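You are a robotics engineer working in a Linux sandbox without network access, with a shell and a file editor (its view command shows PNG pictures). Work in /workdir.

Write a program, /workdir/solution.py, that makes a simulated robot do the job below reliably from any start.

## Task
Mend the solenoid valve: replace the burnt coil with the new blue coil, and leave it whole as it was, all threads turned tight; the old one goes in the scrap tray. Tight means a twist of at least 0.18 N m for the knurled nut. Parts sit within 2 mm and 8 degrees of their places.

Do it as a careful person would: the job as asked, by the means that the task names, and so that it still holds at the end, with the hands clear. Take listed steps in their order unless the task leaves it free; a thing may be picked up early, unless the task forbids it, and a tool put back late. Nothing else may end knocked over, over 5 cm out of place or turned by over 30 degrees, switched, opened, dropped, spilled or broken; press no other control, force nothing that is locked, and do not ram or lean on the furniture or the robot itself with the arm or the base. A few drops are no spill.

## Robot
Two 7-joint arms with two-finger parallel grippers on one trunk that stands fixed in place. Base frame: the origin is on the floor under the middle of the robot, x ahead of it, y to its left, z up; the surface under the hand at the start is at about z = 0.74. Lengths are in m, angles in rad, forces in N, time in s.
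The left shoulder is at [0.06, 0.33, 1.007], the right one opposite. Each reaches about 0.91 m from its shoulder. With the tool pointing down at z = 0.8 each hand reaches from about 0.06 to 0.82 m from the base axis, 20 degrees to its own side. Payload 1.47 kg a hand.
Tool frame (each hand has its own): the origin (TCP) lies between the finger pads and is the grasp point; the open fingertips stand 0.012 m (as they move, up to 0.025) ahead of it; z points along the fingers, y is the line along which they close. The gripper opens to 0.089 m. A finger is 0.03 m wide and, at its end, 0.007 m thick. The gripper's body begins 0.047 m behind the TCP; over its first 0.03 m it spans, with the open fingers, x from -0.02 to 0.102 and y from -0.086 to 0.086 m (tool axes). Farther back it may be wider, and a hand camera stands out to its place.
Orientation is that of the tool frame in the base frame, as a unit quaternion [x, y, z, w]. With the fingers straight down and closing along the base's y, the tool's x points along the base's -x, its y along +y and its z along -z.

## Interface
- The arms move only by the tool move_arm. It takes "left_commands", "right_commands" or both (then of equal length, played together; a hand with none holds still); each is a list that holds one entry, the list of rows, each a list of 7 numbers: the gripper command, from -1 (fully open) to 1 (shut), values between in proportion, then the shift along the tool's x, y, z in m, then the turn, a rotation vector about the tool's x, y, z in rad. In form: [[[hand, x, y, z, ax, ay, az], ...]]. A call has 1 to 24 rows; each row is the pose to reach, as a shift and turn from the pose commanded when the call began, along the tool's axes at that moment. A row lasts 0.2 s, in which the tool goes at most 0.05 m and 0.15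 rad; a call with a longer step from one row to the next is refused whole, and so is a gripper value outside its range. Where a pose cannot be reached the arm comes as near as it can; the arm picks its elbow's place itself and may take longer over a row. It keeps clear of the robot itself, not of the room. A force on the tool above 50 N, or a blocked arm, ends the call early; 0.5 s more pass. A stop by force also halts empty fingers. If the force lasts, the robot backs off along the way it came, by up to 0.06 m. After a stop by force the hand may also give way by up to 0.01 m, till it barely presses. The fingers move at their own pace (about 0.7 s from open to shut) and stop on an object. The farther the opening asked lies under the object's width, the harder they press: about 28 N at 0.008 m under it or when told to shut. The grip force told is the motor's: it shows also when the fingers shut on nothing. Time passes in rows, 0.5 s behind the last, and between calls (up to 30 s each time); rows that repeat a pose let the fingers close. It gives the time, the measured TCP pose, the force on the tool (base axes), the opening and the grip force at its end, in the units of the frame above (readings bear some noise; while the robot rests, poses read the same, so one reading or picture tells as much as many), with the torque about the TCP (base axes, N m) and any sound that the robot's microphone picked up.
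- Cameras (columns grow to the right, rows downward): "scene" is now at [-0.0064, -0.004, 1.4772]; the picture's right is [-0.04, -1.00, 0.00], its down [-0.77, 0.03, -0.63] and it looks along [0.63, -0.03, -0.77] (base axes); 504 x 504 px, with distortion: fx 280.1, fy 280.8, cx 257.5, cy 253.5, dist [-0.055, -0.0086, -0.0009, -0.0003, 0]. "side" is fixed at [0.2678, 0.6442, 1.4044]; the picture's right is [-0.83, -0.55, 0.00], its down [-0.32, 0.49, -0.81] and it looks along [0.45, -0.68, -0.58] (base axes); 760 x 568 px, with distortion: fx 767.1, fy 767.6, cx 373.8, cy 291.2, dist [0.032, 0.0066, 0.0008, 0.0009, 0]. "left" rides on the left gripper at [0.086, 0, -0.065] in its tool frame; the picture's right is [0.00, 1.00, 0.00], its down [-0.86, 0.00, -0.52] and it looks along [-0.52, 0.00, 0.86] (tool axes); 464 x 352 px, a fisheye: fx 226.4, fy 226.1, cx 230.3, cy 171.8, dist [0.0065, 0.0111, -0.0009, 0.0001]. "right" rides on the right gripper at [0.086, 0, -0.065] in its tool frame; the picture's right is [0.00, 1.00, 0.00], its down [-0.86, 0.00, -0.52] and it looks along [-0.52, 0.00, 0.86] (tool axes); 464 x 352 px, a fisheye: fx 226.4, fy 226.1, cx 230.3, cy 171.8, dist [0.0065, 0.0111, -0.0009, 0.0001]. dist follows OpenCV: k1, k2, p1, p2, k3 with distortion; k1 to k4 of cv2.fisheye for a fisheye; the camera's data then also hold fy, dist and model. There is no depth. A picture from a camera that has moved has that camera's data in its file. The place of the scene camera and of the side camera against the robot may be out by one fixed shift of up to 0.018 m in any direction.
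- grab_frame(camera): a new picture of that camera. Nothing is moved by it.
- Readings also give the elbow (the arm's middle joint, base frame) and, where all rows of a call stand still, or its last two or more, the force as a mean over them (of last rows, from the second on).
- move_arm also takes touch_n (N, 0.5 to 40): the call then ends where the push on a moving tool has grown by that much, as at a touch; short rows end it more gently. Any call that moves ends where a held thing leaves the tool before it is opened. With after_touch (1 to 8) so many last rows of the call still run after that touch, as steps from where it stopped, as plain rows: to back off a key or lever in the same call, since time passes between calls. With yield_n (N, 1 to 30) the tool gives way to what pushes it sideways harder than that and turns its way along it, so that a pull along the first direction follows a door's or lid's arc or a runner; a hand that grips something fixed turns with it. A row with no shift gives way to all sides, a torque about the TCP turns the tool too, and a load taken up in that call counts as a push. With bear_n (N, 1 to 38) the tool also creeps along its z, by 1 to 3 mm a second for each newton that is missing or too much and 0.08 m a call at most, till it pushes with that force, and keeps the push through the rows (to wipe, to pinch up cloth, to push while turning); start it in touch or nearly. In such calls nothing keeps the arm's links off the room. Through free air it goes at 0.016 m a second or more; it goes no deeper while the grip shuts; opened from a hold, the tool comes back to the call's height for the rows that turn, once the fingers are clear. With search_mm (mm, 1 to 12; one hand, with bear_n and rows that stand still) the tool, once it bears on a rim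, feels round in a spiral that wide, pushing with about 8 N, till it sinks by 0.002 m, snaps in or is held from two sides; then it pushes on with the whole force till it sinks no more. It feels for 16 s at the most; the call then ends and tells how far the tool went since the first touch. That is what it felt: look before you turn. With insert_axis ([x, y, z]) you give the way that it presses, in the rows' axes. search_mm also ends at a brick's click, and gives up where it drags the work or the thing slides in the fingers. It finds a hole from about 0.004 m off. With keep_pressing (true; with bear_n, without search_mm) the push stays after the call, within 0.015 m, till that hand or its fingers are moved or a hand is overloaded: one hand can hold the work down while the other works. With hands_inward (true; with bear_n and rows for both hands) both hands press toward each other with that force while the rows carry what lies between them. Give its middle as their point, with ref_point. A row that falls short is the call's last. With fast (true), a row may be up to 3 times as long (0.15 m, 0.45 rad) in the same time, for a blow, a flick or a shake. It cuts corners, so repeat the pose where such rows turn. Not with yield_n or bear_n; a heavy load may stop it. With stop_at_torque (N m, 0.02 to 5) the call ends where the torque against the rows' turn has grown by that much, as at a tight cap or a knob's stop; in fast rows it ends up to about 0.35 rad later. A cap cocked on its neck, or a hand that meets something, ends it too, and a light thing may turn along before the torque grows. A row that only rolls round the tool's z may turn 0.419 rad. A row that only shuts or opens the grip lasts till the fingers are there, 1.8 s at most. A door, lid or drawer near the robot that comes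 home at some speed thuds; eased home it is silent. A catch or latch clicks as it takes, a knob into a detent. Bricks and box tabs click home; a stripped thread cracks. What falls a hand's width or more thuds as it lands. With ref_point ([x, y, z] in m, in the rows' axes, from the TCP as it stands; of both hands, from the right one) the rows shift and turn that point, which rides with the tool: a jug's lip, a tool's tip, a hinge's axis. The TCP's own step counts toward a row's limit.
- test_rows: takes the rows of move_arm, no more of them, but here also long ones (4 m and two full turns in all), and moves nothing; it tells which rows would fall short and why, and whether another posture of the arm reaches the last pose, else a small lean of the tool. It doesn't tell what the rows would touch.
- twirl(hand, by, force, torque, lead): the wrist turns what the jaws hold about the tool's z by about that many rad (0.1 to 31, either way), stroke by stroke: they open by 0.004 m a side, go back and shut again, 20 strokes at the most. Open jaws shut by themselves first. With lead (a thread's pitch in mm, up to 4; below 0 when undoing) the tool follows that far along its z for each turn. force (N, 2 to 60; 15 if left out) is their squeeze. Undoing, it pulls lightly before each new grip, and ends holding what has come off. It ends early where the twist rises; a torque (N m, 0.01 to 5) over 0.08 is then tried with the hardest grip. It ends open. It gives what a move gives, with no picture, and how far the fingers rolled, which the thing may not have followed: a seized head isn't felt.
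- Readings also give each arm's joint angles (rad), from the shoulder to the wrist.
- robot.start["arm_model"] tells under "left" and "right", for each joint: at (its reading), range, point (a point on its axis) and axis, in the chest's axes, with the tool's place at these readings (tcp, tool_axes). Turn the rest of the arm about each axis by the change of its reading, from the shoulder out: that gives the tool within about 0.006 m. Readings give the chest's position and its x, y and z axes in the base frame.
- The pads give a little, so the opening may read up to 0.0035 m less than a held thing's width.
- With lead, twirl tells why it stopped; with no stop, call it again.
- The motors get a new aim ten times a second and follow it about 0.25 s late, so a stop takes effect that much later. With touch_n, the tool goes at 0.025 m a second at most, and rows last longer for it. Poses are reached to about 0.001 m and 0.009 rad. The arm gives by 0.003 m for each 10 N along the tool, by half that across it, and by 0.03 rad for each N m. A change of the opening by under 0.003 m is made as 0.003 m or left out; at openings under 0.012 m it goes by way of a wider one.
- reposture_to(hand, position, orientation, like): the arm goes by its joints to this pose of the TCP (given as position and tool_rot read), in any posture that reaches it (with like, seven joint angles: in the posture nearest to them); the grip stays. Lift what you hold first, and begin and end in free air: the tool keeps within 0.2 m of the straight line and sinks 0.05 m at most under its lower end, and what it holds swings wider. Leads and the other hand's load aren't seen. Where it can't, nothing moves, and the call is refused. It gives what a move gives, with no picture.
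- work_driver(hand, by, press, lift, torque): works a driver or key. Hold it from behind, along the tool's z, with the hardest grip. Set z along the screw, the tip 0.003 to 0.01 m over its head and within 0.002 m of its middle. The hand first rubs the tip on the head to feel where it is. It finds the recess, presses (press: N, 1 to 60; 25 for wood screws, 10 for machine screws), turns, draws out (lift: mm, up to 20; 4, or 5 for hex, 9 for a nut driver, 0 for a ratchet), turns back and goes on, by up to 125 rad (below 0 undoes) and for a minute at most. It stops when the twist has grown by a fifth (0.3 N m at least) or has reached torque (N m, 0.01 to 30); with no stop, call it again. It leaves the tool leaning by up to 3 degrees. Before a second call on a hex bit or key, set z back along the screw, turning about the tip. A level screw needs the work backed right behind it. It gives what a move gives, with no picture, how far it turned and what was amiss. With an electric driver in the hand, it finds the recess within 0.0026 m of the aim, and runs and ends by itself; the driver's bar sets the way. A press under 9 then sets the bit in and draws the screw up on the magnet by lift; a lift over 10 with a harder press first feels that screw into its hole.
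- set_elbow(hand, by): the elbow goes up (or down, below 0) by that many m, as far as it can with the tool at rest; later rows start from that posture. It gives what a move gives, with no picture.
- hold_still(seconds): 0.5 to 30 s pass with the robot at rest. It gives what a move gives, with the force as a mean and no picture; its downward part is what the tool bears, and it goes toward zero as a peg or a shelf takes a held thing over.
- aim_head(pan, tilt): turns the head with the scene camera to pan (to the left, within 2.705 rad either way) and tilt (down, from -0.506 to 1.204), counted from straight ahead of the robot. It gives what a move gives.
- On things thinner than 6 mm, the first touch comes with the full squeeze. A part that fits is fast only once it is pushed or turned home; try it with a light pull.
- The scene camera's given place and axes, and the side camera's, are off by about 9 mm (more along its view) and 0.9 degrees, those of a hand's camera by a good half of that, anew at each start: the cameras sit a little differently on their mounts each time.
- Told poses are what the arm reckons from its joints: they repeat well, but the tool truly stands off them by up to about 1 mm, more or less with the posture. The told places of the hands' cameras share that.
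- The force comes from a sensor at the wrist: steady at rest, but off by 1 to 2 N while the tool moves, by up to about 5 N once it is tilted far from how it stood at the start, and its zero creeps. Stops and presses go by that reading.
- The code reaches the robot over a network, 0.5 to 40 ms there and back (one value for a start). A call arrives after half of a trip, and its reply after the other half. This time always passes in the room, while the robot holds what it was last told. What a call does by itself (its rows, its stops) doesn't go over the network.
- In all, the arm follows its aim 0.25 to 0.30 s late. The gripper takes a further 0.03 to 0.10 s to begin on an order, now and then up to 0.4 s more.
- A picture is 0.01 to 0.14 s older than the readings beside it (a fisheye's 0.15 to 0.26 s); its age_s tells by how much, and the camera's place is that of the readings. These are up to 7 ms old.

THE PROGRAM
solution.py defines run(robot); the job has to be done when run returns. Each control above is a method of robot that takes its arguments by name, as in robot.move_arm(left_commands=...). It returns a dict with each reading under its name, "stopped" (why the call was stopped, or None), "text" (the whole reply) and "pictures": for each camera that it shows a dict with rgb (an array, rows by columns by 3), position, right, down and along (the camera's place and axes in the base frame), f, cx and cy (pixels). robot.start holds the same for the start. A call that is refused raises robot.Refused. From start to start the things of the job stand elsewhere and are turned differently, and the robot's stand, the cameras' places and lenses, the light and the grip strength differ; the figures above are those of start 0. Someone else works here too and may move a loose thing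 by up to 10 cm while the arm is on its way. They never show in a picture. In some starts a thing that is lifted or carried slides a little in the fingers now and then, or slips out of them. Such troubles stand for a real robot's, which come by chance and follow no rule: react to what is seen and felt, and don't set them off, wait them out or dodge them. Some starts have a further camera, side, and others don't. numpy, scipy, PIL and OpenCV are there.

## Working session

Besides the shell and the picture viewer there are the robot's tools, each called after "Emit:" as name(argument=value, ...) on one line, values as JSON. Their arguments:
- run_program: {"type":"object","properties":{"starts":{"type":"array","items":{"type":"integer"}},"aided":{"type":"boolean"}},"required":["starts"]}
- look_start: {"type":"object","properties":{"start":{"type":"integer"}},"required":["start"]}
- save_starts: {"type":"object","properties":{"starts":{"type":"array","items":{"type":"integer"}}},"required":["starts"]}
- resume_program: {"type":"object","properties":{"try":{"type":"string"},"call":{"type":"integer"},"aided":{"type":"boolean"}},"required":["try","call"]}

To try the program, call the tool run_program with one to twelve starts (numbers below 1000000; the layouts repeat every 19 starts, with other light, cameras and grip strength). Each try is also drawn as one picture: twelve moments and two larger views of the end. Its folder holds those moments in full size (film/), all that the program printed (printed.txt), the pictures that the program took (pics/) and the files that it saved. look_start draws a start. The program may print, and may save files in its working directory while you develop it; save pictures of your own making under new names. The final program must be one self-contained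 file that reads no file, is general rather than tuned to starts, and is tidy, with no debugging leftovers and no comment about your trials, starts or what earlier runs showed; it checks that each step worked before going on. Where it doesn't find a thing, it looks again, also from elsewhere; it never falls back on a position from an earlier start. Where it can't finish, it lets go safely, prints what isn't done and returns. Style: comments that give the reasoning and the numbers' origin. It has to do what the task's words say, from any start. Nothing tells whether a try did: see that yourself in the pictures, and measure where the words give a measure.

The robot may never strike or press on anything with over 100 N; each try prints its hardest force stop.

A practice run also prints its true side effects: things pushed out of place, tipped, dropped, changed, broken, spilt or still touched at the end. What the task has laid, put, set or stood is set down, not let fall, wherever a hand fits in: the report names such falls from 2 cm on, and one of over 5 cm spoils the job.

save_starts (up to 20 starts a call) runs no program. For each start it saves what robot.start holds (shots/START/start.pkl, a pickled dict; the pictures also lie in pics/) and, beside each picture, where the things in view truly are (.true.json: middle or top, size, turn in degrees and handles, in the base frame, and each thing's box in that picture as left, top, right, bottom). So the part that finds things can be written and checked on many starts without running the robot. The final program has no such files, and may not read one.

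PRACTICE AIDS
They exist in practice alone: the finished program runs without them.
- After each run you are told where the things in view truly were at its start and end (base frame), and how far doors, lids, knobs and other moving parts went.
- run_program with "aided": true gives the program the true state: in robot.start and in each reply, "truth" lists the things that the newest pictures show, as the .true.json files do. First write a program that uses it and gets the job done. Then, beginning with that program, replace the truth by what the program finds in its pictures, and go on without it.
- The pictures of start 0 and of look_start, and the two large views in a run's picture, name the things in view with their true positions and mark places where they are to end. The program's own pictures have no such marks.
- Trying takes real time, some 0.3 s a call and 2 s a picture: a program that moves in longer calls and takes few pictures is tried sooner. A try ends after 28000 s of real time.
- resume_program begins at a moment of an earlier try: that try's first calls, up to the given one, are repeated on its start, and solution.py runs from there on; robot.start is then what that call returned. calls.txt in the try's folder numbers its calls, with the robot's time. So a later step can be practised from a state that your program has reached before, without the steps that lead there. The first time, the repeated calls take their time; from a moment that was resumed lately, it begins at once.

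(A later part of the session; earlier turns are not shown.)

```bash
cd /workdir && sed -n 1,420p src/c_job.py
```

```text
# ---------------------------------------------------------------------------------- the job

TRAY_FLOOR, TRAY_RIM, TRAY_EXTENT = 0.004, 0.030, (0.075, 0.055)
STROKE = 80 * DEGREE  # the fingers' swing about a nut; farther round they would meet the bridge's handle
TWIST, LEAST_TWIST = 0.26, 0.22  # N m. The task asks for 0.18; a mean of readings is good to 0.015.
TRIES = 6


class Thing:
    """One loose part: where its foot is, how it is turned, and how it lies in the hand that holds it."""

    def __init__(self, name, part, foot, yaw, seated=True):
        self.name, self.part, self.foot, self.yaw = name, part, foot, yaw
        self.seated = seated  # on the valve, where it belongs
        self.astray = False  # lost from the hand, so it may lie anywhere
        self.offset, self.twist, self.width = np.zeros(3), 0.0, part.width

    def grasp(self, yaw, tilt):
        """The TCP's place for taking it."""
        return self.foot + self.part.tips * UP - fingertips(self.part.width) * hand_axes(yaw, tilt)[:, 2]


def footprint(middle, yaw, extent):
    """The grid's cells that a box (or a disc, if it is as long as wide) covers."""
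    along, across, _ = np.moveaxis(np.abs((GRID - at_height(middle, 0)) @ spin(yaw)), -1, 0)
    return np.hypot(along, across) < extent[0] if extent[0] == extent[1] else (along < extent[0]) & (across < extent[1])


class Job:
    def __init__(self, robot):
        self.robot = robot
        self.arms = [Arm(robot, 'left'), Arm(robot, 'right')]
        self.table = 0.74  # as the task gives it, until a touch tells it better
        self.scene_gain, self.scene_shift = None, np.zeros(3)
        self.fixed = np.zeros(GRID.shape[:2])  # heights of what does not move
        self.bare = np.ones(GRID.shape[:2], bool)
        self.things, self.tray = [], None

    # ------------------------------------------------------------------------------ finding the way

    def heights(self, without=None):
        """A map of how high things stand over the table."""
        heights = self.fixed.copy()
        if self.tray:
            heights[footprint(*self.tray, np.add(TRAY_EXTENT, 0.003)) & ~footprint(*self.tray, np.subtract(TRAY_EXTENT, 0.008))] = TRAY_RIM
        for thing in self.things:
            if thing is not without and all(arm.held is not thing for arm in self.arms):
                cover = footprint(thing.foot, thing.yaw, np.add(thing.part.extent, 0.002))
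                heights[cover] = np.maximum(heights[cover], thing.foot[2] - self.table + thing.part.face)
                if thing.part is BRIDGE:
                    heights[footprint(thing.foot, thing.yaw, (0.007, 0.018))] = thing.foot[2] - self.table + BRIDGE.height
        return heights

    def clearance(self, heights, points, place, yaw, tilt):
        points = place + points @ hand_axes(yaw, tilt).T
        return np.min(points[:, 2] - self.table - heights[cells(points)])

    def travel(self, arm, place, yaw, tilt=0.0):
        """Takes the hand up, across and down to a pose, as low as clears all that is known by 22 mm."""
        for other in self.arms:
            if other is not arm:
                self.park(other)
        yaw = arm.bearing(place) + arm.roll(place, yaw)
        points = hand_underside(arm.opening)
        if arm.held:
            length, width = arm.held.part.extent
            sheet = np.array([(x, y, 0) for x in np.linspace(-length, length, 15) for y in np.linspace(-width, width, 5)])
            points = np.vstack([points, arm.held.offset + sheet @ spin(arm.yaw + arm.held.twist).T @ arm.axes])
        heights = np.maximum(self.heights(), NEW_COIL.height)  # a loose coil may stand anywhere by now
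        for z in np.arange(place[2], self.table + 0.35, 0.005):
            start = np.r_[arm.within_reach(at_height(arm.place, max(z, arm.place[2])), arm.yaw, arm.tilt), arm.yaw, arm.tilt]
            end = np.r_[arm.within_reach(at_height(place, z), yaw, tilt), yaw, tilt]
            if all(self.clearance(heights, points, pose[:3], *pose[3:]) > 0.022 for pose in np.linspace(start, end, 40)):
                break
        if start[2] > arm.place[2] + 0.001:
            arm.move(start[:3])
        arm.move(end[:3], yaw, tilt)
        if z > place[2]:
            arm.move(place)

    def park(self, arm):
        if not arm.parked:
            arm.move(arm.within_reach(at_height(arm.place, max(arm.place[2], self.table + 0.18)), arm.yaw, arm.tilt))
            arm.move(arm.within_reach(at_height(arm.place - 0.08 * heading(arm.bearing(arm.place)), self.table + 0.28)), tilt=0.0)
            arm.park()

    def nearest(self, place):
        return min(self.arms, key=lambda arm: arm.stretch(place))

    def look_down(self, arm, place, height=0.16):
        """A picture of a place from nearly straight above, where nothing hides or leans over it."""
        heights, points = self.heights(), hand_underside(arm.opening)
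        poses = []
        for yaw in np.arange(0, 2 * PI, 15 * DEGREE):
            wanted = at_height(place + 0.06 * heading(yaw), self.table + height + 0.03 * bool(arm.held))  # the camera is 86 mm out
            spot = arm.within_reach(wanted)
            if arm.reaches(spot, yaw) and self.clearance(heights, points, spot, yaw, 0.0) > 0.022:
                turn = abs(arm.bearing(spot) + arm.roll(spot, yaw) - arm.yaw)
                poses.append((100 * apart(spot, wanted) + turn + arm.awkwardness(spot, yaw), tuple(spot), yaw))
        if not poses:
            raise Mishap('there is no room to look from')
        _, spot, yaw = min(poses)
        self.travel(arm, np.array(spot), yaw, arm.tilt if arm.held and abs(arm.tilt) > 0.04 else 0.0)
        return arm.look()

    def overview(self):
        """A picture from the head, with the arms out of the way."""
        for arm in self.arms:
            self.park(arm)
        picture = self.robot.grab_frame(camera='scene')['pictures']['scene']
        pose = picture['position'] + self.scene_shift, told_axes(picture)
        if self.scene_gain is None:
            self.scene_gain = white_balance(Shot(picture, 1, *pose).sample(GRID[40:200, 120:400] + self.table * UP))
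        return Shot(picture, self.scene_gain, *pose)

    def sweep(self):
        """Pictures of the whole table, one after the other: from the head, then from the hands."""
        yield self.overview()
        for x, y in ((0.65, 0.1), (0.65, -0.15), (0.45, -0.15), (0.45, 0.1), (0.55, 0.35)):
            place = np.array([x, y, self.table])
            yield self.look_down(self.nearest(place), place, 0.26)

    # ------------------------------------------------------------------------------ getting to know the bench

    def survey(self):
        for arm in self.arms:
            arm.park()
        scene = self.overview()
        self.map_table(scene)
        stems = next((tops for shot in self.sweep() if (tops := find_nuts(shot, self.table + NUT_TOP)) is not None), None)
        if stems is None:
            raise Stuck('the valve was not found')
        self.fixed[footprint(stems.mean(0), 0, (0.08, 0.08))] = NUT_TOP + 0.002
        self.arms.sort(key=lambda arm: arm.stretch(stems.mean(0)))
        snaps = self.learn_camera(self.arms[0], stems)
        self.feel_height(self.arms[0])
        self.arms[0].calibrate(snaps, self.table + NUT_TOP)
        stems = self.arms[0].stems
        self.learn_camera(self.arms[1], stems)
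        self.middle = at_height(stems.mean(0), self.table)
        seen = find_nuts(scene, self.table + NUT_TOP)
        if seen is not None:
            self.scene_shift = at_height(self.middle - seen.mean(0), 0)
        scene.position += self.scene_shift
        self.map_table(scene)
        self.map_valve([self.arms[0].shot(*snap) for snap in snaps], stems)

    def map_table(self, scene):
        """Notes where the table is bare, and the leaflet, a white sheet that rises 1.75 in 1."""
        rgb = scene.sample(GRID + self.table * UP)
        white = (rgb.min(-1) > 125).astype(np.uint8)
        self.bare = matches(rgb, 'table') & (white == 0)
        white = cv2.morphologyEx(white, cv2.MORPH_CLOSE, np.ones((9, 9), np.uint8))
        white = cv2.morphologyEx(white, cv2.MORPH_OPEN, np.ones((33, 33), np.uint8))
        sheet = np.zeros_like(white)
        for contour in cv2.findContours(white, cv2.RETR_EXTERNAL, cv2.CHAIN_APPROX_SIMPLE)[0]:
            if GRID[contour[..., 1].max(), 0, 0] > 0.9:  # it stands at the back
                cv2.fillConvexPoly(sheet, cv2.convexHull(contour), 1)
        self.fixed = np.minimum(1.75 * CELL * cv2.distanceTransform(cv2.dilate(sheet, np.ones((5, 5), np.uint8)), cv2.DIST_L2, 5), 0.28)

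    def learn_camera(self, arm, stems):
        """Looks at the nuts from all round and from two heights, and calibrates the arm's camera."""
        arm.stems, snaps = at_height(stems.mean(0), 0) + (stems - stems.mean(0)) * [1, 1, 0], []
        for height, roll in ((0.22, 40), (0.155, 40), (0.155, 115), (0.155, 200), (0.155, 295), (0.22, 250), (0.22, 130), (0.16, 75)):
            place = arm.within_reach(at_height(arm.stems.mean(0), self.table + height))
            self.travel(arm, place, arm.bearing(place) - arm.inward * roll * DEGREE)
            snaps.append(arm.snap())
            if len(snaps) == 1 and (seen := find_nuts(arm.shot(*snaps[0]), self.table + NUT_TOP)) is not None:
                arm.stems = seen
            agreed = arm.calibrate(snaps, self.table + NUT_TOP)
        if agreed < 6:
            raise Stuck(f'the {arm.side} camera could not be calibrated')
        return snaps

    def feel_height(self, arm):
        """Touches the top of a nut, which gives the table's height as this arm reckons it."""
        place = at_height(min(arm.stems, key=arm.stretch), self.table + NUT_TOP + fingertips(0.014) + 0.02)
        yaw = self.nut_yaw(arm, place)
        arm.grip(0.014)
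        self.travel(arm, place, yaw)
        arm.settle(place)
        if not arm.rise(-0.04, 3):
            raise Stuck('the nut is not where it was seen')
        self.table = arm.place[2] - fingertips(0.014) - NUT_TOP
        arm.move(place)
        arm.grip(WIDEST)

    def map_valve(self, shots, stems):
        """Tells the burnt coil, and the way that the connectors point, by the brown connector."""
        def brown(k, yaw):
            points = at_height(stems[k], self.table + BODY_TOP + 0.019) + np.array([[(0.029, y, 0) for y in (-0.004, 0, 0.004)]]) @ spin(yaw).T
            return sum(matches(shot.sample(points), 'brown').mean() for shot in shots if (shot.position - points[0, 1]) @ heading(yaw) > 0)

        line = direction(stems[1] - stems[0])
        votes, self.burnt, self.facing = max((brown(k, yaw), k, yaw) for k in (0, 1) for yaw in (line - PI / 2, line + PI / 2))
        if votes < 1:
            raise Stuck('no burnt coil was seen on the valve')
        for middle, extent, height in ((self.middle, (0.015, 0.105), 0.012), (self.middle + 0.005 * heading(self.facing), (0.036, 0.08), BODY_TOP),
                                       (stems[1 - self.burnt], (0.022, 0.022), BRIDGE_SEAT), *((stem, (0.008, 0.008), STUD_TOP) for stem in stems)):
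            self.fixed[footprint(middle, self.facing, extent)] = height
        self.nuts = [Thing('nut', NUT, at_height(stem, self.table + NUT_SEAT), 0.0) for stem in stems]
        self.bridge = Thing('bridge', BRIDGE, self.middle + BRIDGE_SEAT * UP, line)
        self.ring = Thing('seal ring', RING, at_height(stems[self.burnt], self.table + RING_SEAT), 0.0)
        self.old_coil = Thing('burnt coil', OLD_COIL, at_height(stems[self.burnt], self.table + BODY_TOP), self.facing)
        self.things = [*self.nuts, self.bridge, self.ring, self.old_coil]

    def find_new_coil(self):
        """Finds it before anything is taken apart."""
        self.new_coil = Thing('new coil', NEW_COIL, self.middle, 0.0, seated=False)
        self.locate(self.new_coil, known=False)
        self.things.append(self.new_coil)

    def find_tray(self, arm=None):
        """Finds the scrap tray, the only red patch of its size; with an arm, from above by its camera."""
        def seen_in(shot):
            patches = shot.patches('red', self.table + 0.8 * TRAY_RIM, 0.006)
            if patches:
                self.tray = patches[0][0], patches[0][2]
            return patches and patches[0][1] > 0.85 * 4 * np.prod(TRAY_EXTENT)

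        if arm and any(seen_in(self.look_down(arm, self.tray[0], 0.22)) for _ in range(3)):
            return
        if not any(seen_in(shot) for shot in self.sweep()):
            raise Stuck('the scrap tray was not found')

    # ------------------------------------------------------------------------------ finding a loose part

    def candidates(self, thing, shot):
        """Places of patches that have the thing's colour and are no other known thing."""
        part = thing.part
        size = 4 * np.prod(part.extent)
        z = self.table + part.face
        others = [shot.onto(other.foot + other.part.face * UP, z) for other in self.things if other is not thing and other.part.colour == part.colour]
        return [at_height(place, self.table) for place, area, _ in shot.patches(part.colour, z, 0.15 * size)
                if area < 3 * size and self.fixed[cells(place)] < 0.03 + STUD_TOP * (apart(place, self.middle) < 0.12)
                and all(apart(place, other) > 0.02 for other in others)]

    def inspect(self, thing, place, arm=None):
        """Looks down on a place; True if the thing was measured there or near it."""
        for _ in range(2):
            shot = self.look_down(arm or self.nearest(place), place)
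            for guess in sorted(self.candidates(thing, shot), key=lambda guess: apart(guess, place))[:3]:
                seen = thing.part.measure(shot, guess, thing.yaw, 0.025, PI)
                if seen:
                    near, place = apart(seen[0], place) < 0.03, seen[0]
                    thing.foot, thing.yaw, thing.astray = *seen, False
                    if near:
                        return True
                    break
            else:
                return False
        return True

    def locate(self, thing, known=True, arm=None):
        """Measures a loose part where it was last, or else searches the table for it."""
        if known and self.inspect(thing, thing.foot, arm):
            return
        for shot in self.sweep():
            if any(self.inspect(thing, place) for place in self.candidates(thing, shot)[:3]):
                return
        raise Stuck(f'the {thing.name} was not found')

    # ------------------------------------------------------------------------------ taking and setting down

    def hand_yaws(self, arm, thing, foot, tilt, opening):
        """The yaws, with their cost, at which the arm can have its fingers round the thing at foot."""
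        heights, points = self.heights(thing), hand_underside(opening)
        placed = Thing(thing.name, thing.part, foot, 0.0)
        hover = (thing.part.height - thing.part.tips + 0.012) * UP

        def cost(yaw):
            place = placed.grasp(yaw, tilt)
            if not (arm.reaches(place, yaw, tilt) and arm.reaches(place + hover, yaw, tilt)):
                return np.inf
            return arm.awkwardness(place, yaw) if self.clearance(heights, points, place, yaw, tilt) > -0.0005 else np.inf

        return cost

    def plan(self, thing, arms, goal, goal_yaw=None, tilts=(0.0,)):
        """The best way to take the thing so that it can be put at goal: (arm, yaw, tilt) or None."""
        part, ways = thing.part, []
        all_round = np.arange(0, 2 * PI, 10 * DEGREE)
        for tilt in tilts:
            for rank, arm in enumerate(arms):
                here, there = (self.hand_yaws(arm, thing, foot, tilt, part.width + 0.012 - 0.006 * (part.height < 0.02)) for foot in (thing.foot, goal))
                anyhow = min(map(there, all_round))
                for yaw in thing.yaw + np.array([-PI / 2, PI / 2]) if part is BRIDGE else all_round:
                    cost = here(yaw) + (anyhow if goal_yaw is None else there(yaw + goal_yaw - thing.yaw)) + 3 * rank
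                    if part is NEW_COIL:  # the camera should see the connector
                        cost += 4 * max(0, abs(wrap(yaw + PI - thing.yaw)) - 1.2)
                    ways.append((cost, rank, yaw))
            cost, rank, yaw = min(ways)
            if cost < np.inf:
                return arms[rank], yaw, tilt
        return None

    def measure_held(self, arm, slack=1e-6):
        """Measures how the held part lies in the fingers."""
        thing = arm.held
        shot = arm.look()
        arm.rebase()
        swing = 12 * DEGREE if thing.part.period else 0.0
        seen = thing.part.measure(shot, arm.place + arm.axes @ thing.offset, arm.yaw + thing.twist, 0.01, swing, slack)
        if seen:
            thing.offset, thing.twist = (seen[0] - arm.place) @ arm.axes, seen[1] - arm.yaw
        return seen

    def hold(self, arm, thing):
        """Shuts the fingers on the thing, which still rests where it was."""
        arm.grip(thing.part.squeeze)
        thing.width = arm.read('grip_width')
        if abs(thing.width - thing.part.width) > 0.002:
            raise Mishap(f'the fingers missed the {thing.name}')
        arm.held, thing.seated = thing, False
        thing.offset, thing.twist = (thing.foot - arm.read('position')) @ arm.axes, thing.yaw - arm.yaw

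    def reach_for(self, arm, thing, yaw, tilt=0.0):
        """Brings the open fingers round the thing, after a last look from just above it."""
        part = thing.part
        above = (part.height - part.tips + 0.012) * UP
        opening = part.width + 0.012 - 0.006 * (part.height < 0.02)
        self.travel(arm, thing.grasp(yaw, tilt) + above + 0.01 * UP, yaw, tilt)
        arm.grip(opening + 0.02)
        yaw = arm.yaw
        seen = part.measure(arm.look(), thing.foot, thing.yaw, 0.008, 8 * DEGREE)
        if seen and not thing.seated:
            yaw += (seen[1] - thing.yaw) * (part is BRIDGE)
            thing.foot, thing.yaw = seen
        elif not thing.seated:
            raise Mishap(f'the {thing.name} is no longer where it was seen')
        elif seen:
            thing.foot = seen[0]
        arm.grip(opening)
        place = thing.grasp(yaw, tilt)
        arm.settle(place + above, yaw)
        # The ring is only 5 mm thick, so the fingers feel for what it lies on and rise from there.
        touched = arm.rise(-above[2] - 0.002 * (part is RING), 3)
        if touched and arm.place[2] > place[2] + 0.002:
            raise Mishap(f'the fingers met something on the way to the {thing.name}')
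        if touched:
            place[2] = arm.place[2] + 0.0008
        arm.settle(place, yaw)

    def lift(self, arm):
        """Lifts the held part off the table, or clear of the studs, unless something holds it back."""
        thing = arm.held
        on_stem = min(apart(thing.foot, place) for place in (*arm.stems, self.middle)) < 0.01
        top = self.table + STUD_TOP + 0.008 if on_stem else 0
        if arm.rise(max(0.015, top - thing.foot[2]), 12):
            raise Mishap(f'the {thing.name} does not come free')

    def take(self, arm, thing, yaw, tilt=0.0):
        self.reach_for(arm, thing, yaw, tilt)
        self.hold(arm, thing)
        self.measure_held(arm)
        self.lift(arm)

    def let_go(self, arm):
        thing, arm.held = arm.held, None
        thing.foot, thing.yaw = arm.read('position') + arm.axes @ thing.offset, arm.yaw + thing.twist
        arm.grip(thing.part.width + 0.008)
        arm.rise(thing.part.height - thing.part.tips + 0.015, 8)

    def free_spot(self, thing, near):
        """The nearest place to near with room for the thing and the hand round it."""
        heights = self.heights(thing)
        room, room_for_hand = (CELL * cv2.distanceTransform(free.astype(np.uint8), cv2.DIST_L2, 5)
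                               for free in (self.bare & (heights == 0), heights < 0.06))
        usable = (room > thing.part.extent[0] + 0.04) & (room_for_hand > 0.125)
        distance = np.where(usable, np.linalg.norm(GRID - at_height(near, 0), axis=-1), np.inf)
        if distance.min() == np.inf:
            raise Stuck('there is no room on the table')
        return at_height(GRID.reshape(-1, 3)[distance.argmin()], self.table)

    def bench_spot(self, arm, thing):
        return self.free_spot(thing, self.middle - 0.17 * heading(arm.bearing(self.middle)))

    def set_down(self, arm, foot):
        """Lowers the held part until it touches, and lets go if that is at foot; True if so."""
        thing = arm.held
        tilt = arm.tilt if abs(arm.tilt) > 0.04 else 0.0
        cost = self.hand_yaws(arm, thing, foot, tilt, thing.part.width + 0.008)
        yaws = arm.yaw + np.arange(-PI, PI, 10 * DEGREE)
        if thing.part is BRIDGE:
            yaws = yaws[np.abs(yaws - arm.yaw) < 1]
        yaw = min(yaws, key=lambda yaw: cost(yaw) + 0.5 * abs(yaw - arm.yaw))
        self.travel(arm, foot + 0.045 * UP - hand_axes(yaw, tilt) @ thing.offset, yaw, tilt)
        self.measure_held(arm, 0.004)
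        touched = arm.rise(-0.055, 3)
        if not touched or (arm.place + arm.axes @ thing.offset)[2] > foot[2] + 0.012:
            arm.rise(0.03, 8)
            return False
        self.let_go(arm)
        thing.foot[2] = foot[2]
        return True

    def put_aside(self, arm, near=None):
        """Sets the held part down on a spot that is seen to be bare just now."""
        thing = arm.held
        for _ in range(TRIES):
            spot = self.bench_spot(arm, thing) if near is None else self.free_spot(thing, near)
            around = footprint(spot, 0, np.full(2, min(thing.part.extent[0] + 0.02, 0.05)))
            shot = self.look_down(arm, spot)
            if matches(shot.sample((GRID[around] + self.table * UP)[None]), 'table').mean() > 0.95 and self.set_down(arm, spot):
                return
            self.bare[footprint(spot, 0, (0.03, 0.03))] = False
        raise Stuck(f'no place was found to set the {thing.name} down')

    def fetch(self, thing, arms, goal, goal_yaw=None):
        """Takes the thing so that it can be put at goal, and returns the arm that holds it.

        What none of these arms reaches both here and there is first stood between the two arms.
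        """
        for _ in range(3):
            if not thing.seated:
                self.locate(thing, arm=arms[0] if arms[0].stretch(thing.foot + 0.1 * UP) < REACH else None)
            way = self.plan(thing, arms, goal, goal_yaw)
            if way:
```

```bash
cd /workdir && sed -n 421,900p src/c_job.py
```

```text
                self.take(way[0], thing, *way[1:])
                return way[0]
            between = self.free_spot(thing, np.array([0.45, 0.0, 0.0]))
            way = self.plan(thing, self.arms, between, tilts=DEGREE * np.array([0, 10, -10, 20, -20, 30, -30, 40, -40]))
            if not way:
                break
            self.take(way[0], thing, *way[1:])
            self.put_aside(way[0], between)
        raise Stuck(f'the {thing.name} is out of reach')

    # ------------------------------------------------------------------------------ work on the stems

    def worker(self, place):
        """The arm for a place on the valve: the nearer one to the valve, if it reaches."""
        place = at_height(place, self.table + STUD_TOP + 0.055)
        return self.arms[0] if self.arms[0].stretch(place) <= REACH else self.nearest(place)

    def nut_yaw(self, arm, place):
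        """The middle of a stroke: the fingers close across the line of the stems."""
        line = direction(arm.stems[1] - arm.stems[0])
        yaw = min((line, line + PI), key=lambda yaw: arm.awkwardness(place, yaw))
        return arm.bearing(place) + arm.roll(place, yaw)

    def fit(self, arm, seat, yaw):
        """Lowers the held part over the studs to its seat, at this yaw of the part (of the hand, if it is round)."""
        thing = arm.held
        part = thing.part

        def pose(z):
            hand_yaw = yaw - thing.twist * bool(part.period)
            place = at_height(seat, z) - hand_axes(hand_yaw) @ thing.offset
            return place, arm.bearing(place) + arm.roll(place, hand_yaw)

        above = self.table + STUD_TOP + 0.015  # room for a part that has slid down in the fingers
        self.travel(arm, *pose(above))
        for attempt in range(4):
            self.measure_held(arm, 0.004)
            arm.settle(*pose(above - 0.01))
            arm.rise(seat[2] - above + 0.004, 4)
            high = (arm.place + arm.axes @ thing.offset)[2] - seat[2]
            if high < 0.003:
                return
            self.measure_held(arm, 0.004)
            arm.rise(above - seat[2] - high, 12)
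        raise Mishap(f'the {thing.name} does not go onto the stem')

    def stroke(self, arm, place, yaw, turn, **options):
        """Opens, swings back to yaw, grips the nut and turns it, following its thread. Returns
        the force before the grip, the place reached, and whether the twist ended the turn."""
        def swing(opening, start, end, rows):
            return [(opening, *np.split(start + (end - start) * k / rows, [3])[:1], start[3] + (end[3] - start[3]) * k / rows, 0.0) for k in range(1, rows + 1)]

        free = NUT.width + 0.006
        here, back = np.r_[place, arm.yaw], np.r_[place, yaw]
        arm.play(swing(arm.opening, here, here, 1) + swing(free, here, here, 1) + swing(free, here, back, 4))
        force = arm.read('ft_force')
        arm.grip(NUT.squeeze)
        end = back + [0, 0, PITCH * turn / (2 * PI), turn]
        stopped = arm.play(swing(NUT.squeeze, back, end, 10 if options else 4), **options)
        return force, place + PITCH * (arm.yaw - yaw) / (2 * PI) * UP, stopped

    def threaded(self, arm, place, force):
        """Pulls 3 mm on the gripped nut: a thread answers with 8 N, a free nut with under 1 N."""
        arm.move(place + 0.003 * UP, rest=2)
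        return np.linalg.norm(arm.read('ft_force') - force) > 2.5

    def unscrew(self, arm, nut):
        middle = self.nut_yaw(arm, nut.foot)
        self.reach_for(arm, nut, middle)
        place = nut.grasp(middle, 0.0)
        for _ in range(45):  # six turns take 27 strokes
            force, place, _ = self.stroke(arm, place, middle - STROKE / 2, STROKE)
            if abs(arm.read('grip_width') - NUT.width) > 0.002:
                raise Mishap('the fingers missed the nut')
            nut.foot = place - (NUT.tips + fingertips(NUT.width)) * UP
            if not self.threaded(arm, place, force):
                nut.foot = nut.foot + 0.003 * UP
                self.hold(arm, nut)
                return self.lift(arm)
        raise Stuck('a nut does not come off')

    def run_down(self, arm, k):
        """Starts the held nut on its stud and turns it until it meets the bridge."""
        nut, stem = arm.held, arm.stems[k]
        middle = self.nut_yaw(arm, stem)
        self.fit(arm, at_height(stem, self.table + STUD_TOP - 0.001), middle + STROKE / 2)
        # The first stroke turns about the nut's own axis, wherever that is in the fingers.
        foot = at_height(stem, (arm.place + arm.axes @ nut.offset)[2] - 0.0006)
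        yaws = np.linspace(arm.yaw, middle - STROKE / 2, 12)
        arm.play([(NUT.squeeze, foot - hand_axes(yaw) @ nut.offset, yaw, 0.0) for yaw in yaws], stop_at_torque=0.1)
        arm.held = None
        nut.foot = at_height(stem, self.table + STUD_TOP - 0.001)
        place = nut.grasp(middle, 0.0)
        for count in range(40):
            force, place, stopped = self.stroke(arm, place, middle + STROKE / 2, -STROKE, stop_at_torque=0.1)
            nut.foot = place - (NUT.tips + fingertips(NUT.width)) * UP
            if stopped and nut.foot[2] < self.table + NUT_SEAT + 0.002:
                break
            if count == 4 and not self.threaded(arm, place, force):
                raise Mishap('the nut has not caught its thread')
        else:
            raise Mishap('the nut does not come down on the bridge')
        nut.foot[2], nut.seated = self.table + NUT_SEAT, True
        arm.grip(NUT.width + 0.006)
        arm.rise(0.03, 8)

    def tighten(self, k):
        """Turns a seated nut in small steps, reading the twist at rest, until that is enough.

        The pads slip on the knurl not far above TWIST. When they do, the nut is gripped anew.
        """
        def twist(count):
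            readings = []
            for _ in range(count):
                arm.move(arm.place, rest=1)
                readings.append(arm.read('ft_torque')[2])
            return np.mean(readings)

        nut = self.nuts[k]
        arm = self.worker(nut.foot)
        middle = self.nut_yaw(arm, nut.foot)
        self.reach_for(arm, nut, middle)
        place, most = nut.grasp(middle, 0.0), 0.0
        for grips in range(1, 13):
            arm.move(place, middle + STROKE / 2 - 0.05 * (grips % 4))  # a new grip meets other teeth
            zero, felt, idle = twist(5), 0.0, 0
            arm.grip(NUT.squeeze)
            while most < TWIST and idle < 10 and arm.yaw > middle - STROKE / 2:
                # A seated nut stiffens by about 1 N m a rad.
                arm.move(place, arm.yaw - (0.03 if max(most, felt) > 0.12 else 0.08), rest=1)
                felt = arm.read('ft_torque')[2] - zero
                if felt > max(most, LEAST_TWIST - 0.04):
                    felt = twist(4) - zero
                    most, idle = max(most, felt), idle * (felt < most + 0.01)
                idle += most > 0
            arm.grip(NUT.width + 0.006)
            if most >= TWIST or most >= LEAST_TWIST and grips >= 3:
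                arm.move(place, middle)
                arm.rise(0.03, 8)
                return most
        raise Mishap('the nut does not get tight')

    # ------------------------------------------------------------------------------ the steps

    def remove_nut(self, k):
        nut = self.nuts[k]
        if nut.seated:
            arm = self.worker(nut.foot)
            self.unscrew(arm, nut)
            self.put_aside(arm)

    def remove(self, thing):
        if thing.seated:
            arm = self.worker(thing.foot)
            self.fetch(thing, [arm], self.bench_spot(arm, thing))
            self.put_aside(arm)

    def scrap(self):
        arm = self.fetch(self.old_coil, self.arms, at_height(self.tray[0], self.table + TRAY_FLOOR))
        self.find_tray(arm)
        if not self.set_down(arm, at_height(self.tray[0], self.table + TRAY_FLOOR)):
            raise Mishap('the burnt coil did not come down on the floor of the tray')

    def install(self, thing, height):
        place = self.middle if thing is self.bridge else self.arms[0].stems[self.burnt]
        arm = self.worker(place)
        seat = at_height(arm.stems.mean(0) if thing is self.bridge else arm.stems[self.burnt], self.table + height)
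        line = direction(arm.stems[1] - arm.stems[0])
        yaw = {BRIDGE: line, NEW_COIL: line + PI / 2 * np.sign(wrap(self.facing - line))}.get(thing.part)
        self.fetch(thing, [arm], seat, yaw)
        if yaw is None:
            yaw = min(np.arange(0, 2 * PI, 10 * DEGREE), key=self.hand_yaws(arm, thing, seat, 0.0, thing.part.width + 0.008))
        self.fit(arm, seat, yaw)
        self.let_go(arm)
        thing.part.measure(arm.look(), seat, thing.yaw, 0.008, 8 * DEGREE)
        thing.foot, thing.seated = seat, True

    def install_nut(self, k):
        nut = self.nuts[k]
        arm = self.worker(self.arms[0].stems[k])
        self.fetch(nut, [arm], at_height(arm.stems[k], self.table + STUD_TOP + 0.01))
        self.run_down(arm, k)

    def back_off(self):
        """After a mishap: sets down what is held, or opens the empty hand and raises it."""
        for arm in self.arms:
            if arm.held:
                arm.rise(0.02, 8)
                self.put_aside(arm)
            elif not arm.parked:
                arm.grip(min(arm.read('grip_width') + 0.008, WIDEST))
                arm.rise(0.04, 8)

    def attempt(self, step, *arguments):
        for tries in range(TRIES):
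            try:
                if tries:
                    self.back_off()
                return step(*arguments)
            except Mishap as mishap:
                print(f'Trying again: {mishap}.')
                reason = mishap
        raise Stuck(reason)

    def steps(self):
        """What is to be done, in order: (words for it, function, arguments)."""
        return [('find the valve', self.survey), ('find the scrap tray', self.find_tray), ('find the new coil', self.find_new_coil),
                ('take off the first nut', lambda: self.remove_nut(0)), ('take off the second nut', lambda: self.remove_nut(1)),
                ('take off the bridge', lambda: self.remove(self.bridge)), ('take off the seal ring', lambda: self.remove(self.ring)),
                ('put the burnt coil in the scrap tray', self.scrap),
                ('fit the new coil', lambda: self.install(self.new_coil, BODY_TOP)),
                ('fit the seal ring', lambda: self.install(self.ring, RING_SEAT)),
                ('fit the bridge', lambda: self.install(self.bridge, BRIDGE_SEAT)),
                ('screw on the first nut', lambda: self.install_nut(0)), ('screw on the second nut', lambda: self.install_nut(1)),
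                ('tighten the first nut', lambda: self.tighten(0)), ('tighten the second nut', lambda: self.tighten(1))]


def run(robot):
    job = Job(robot)
    steps = job.steps()
    try:
        while steps:
            job.attempt(steps[0][1])
            steps.pop(0)
        print('The valve is mended.')
    except (Stuck, robot.Refused) as reason:
        print(f'Stopped, because {reason}. Not done: {"; ".join(words for words, _ in steps)}.')
    try:
        job.back_off()
        for arm in job.arms:
            job.park(arm)
    except (Mishap, Stuck, robot.Refused) as reason:
        print(f'The hands could not be cleared: {reason}.')
```

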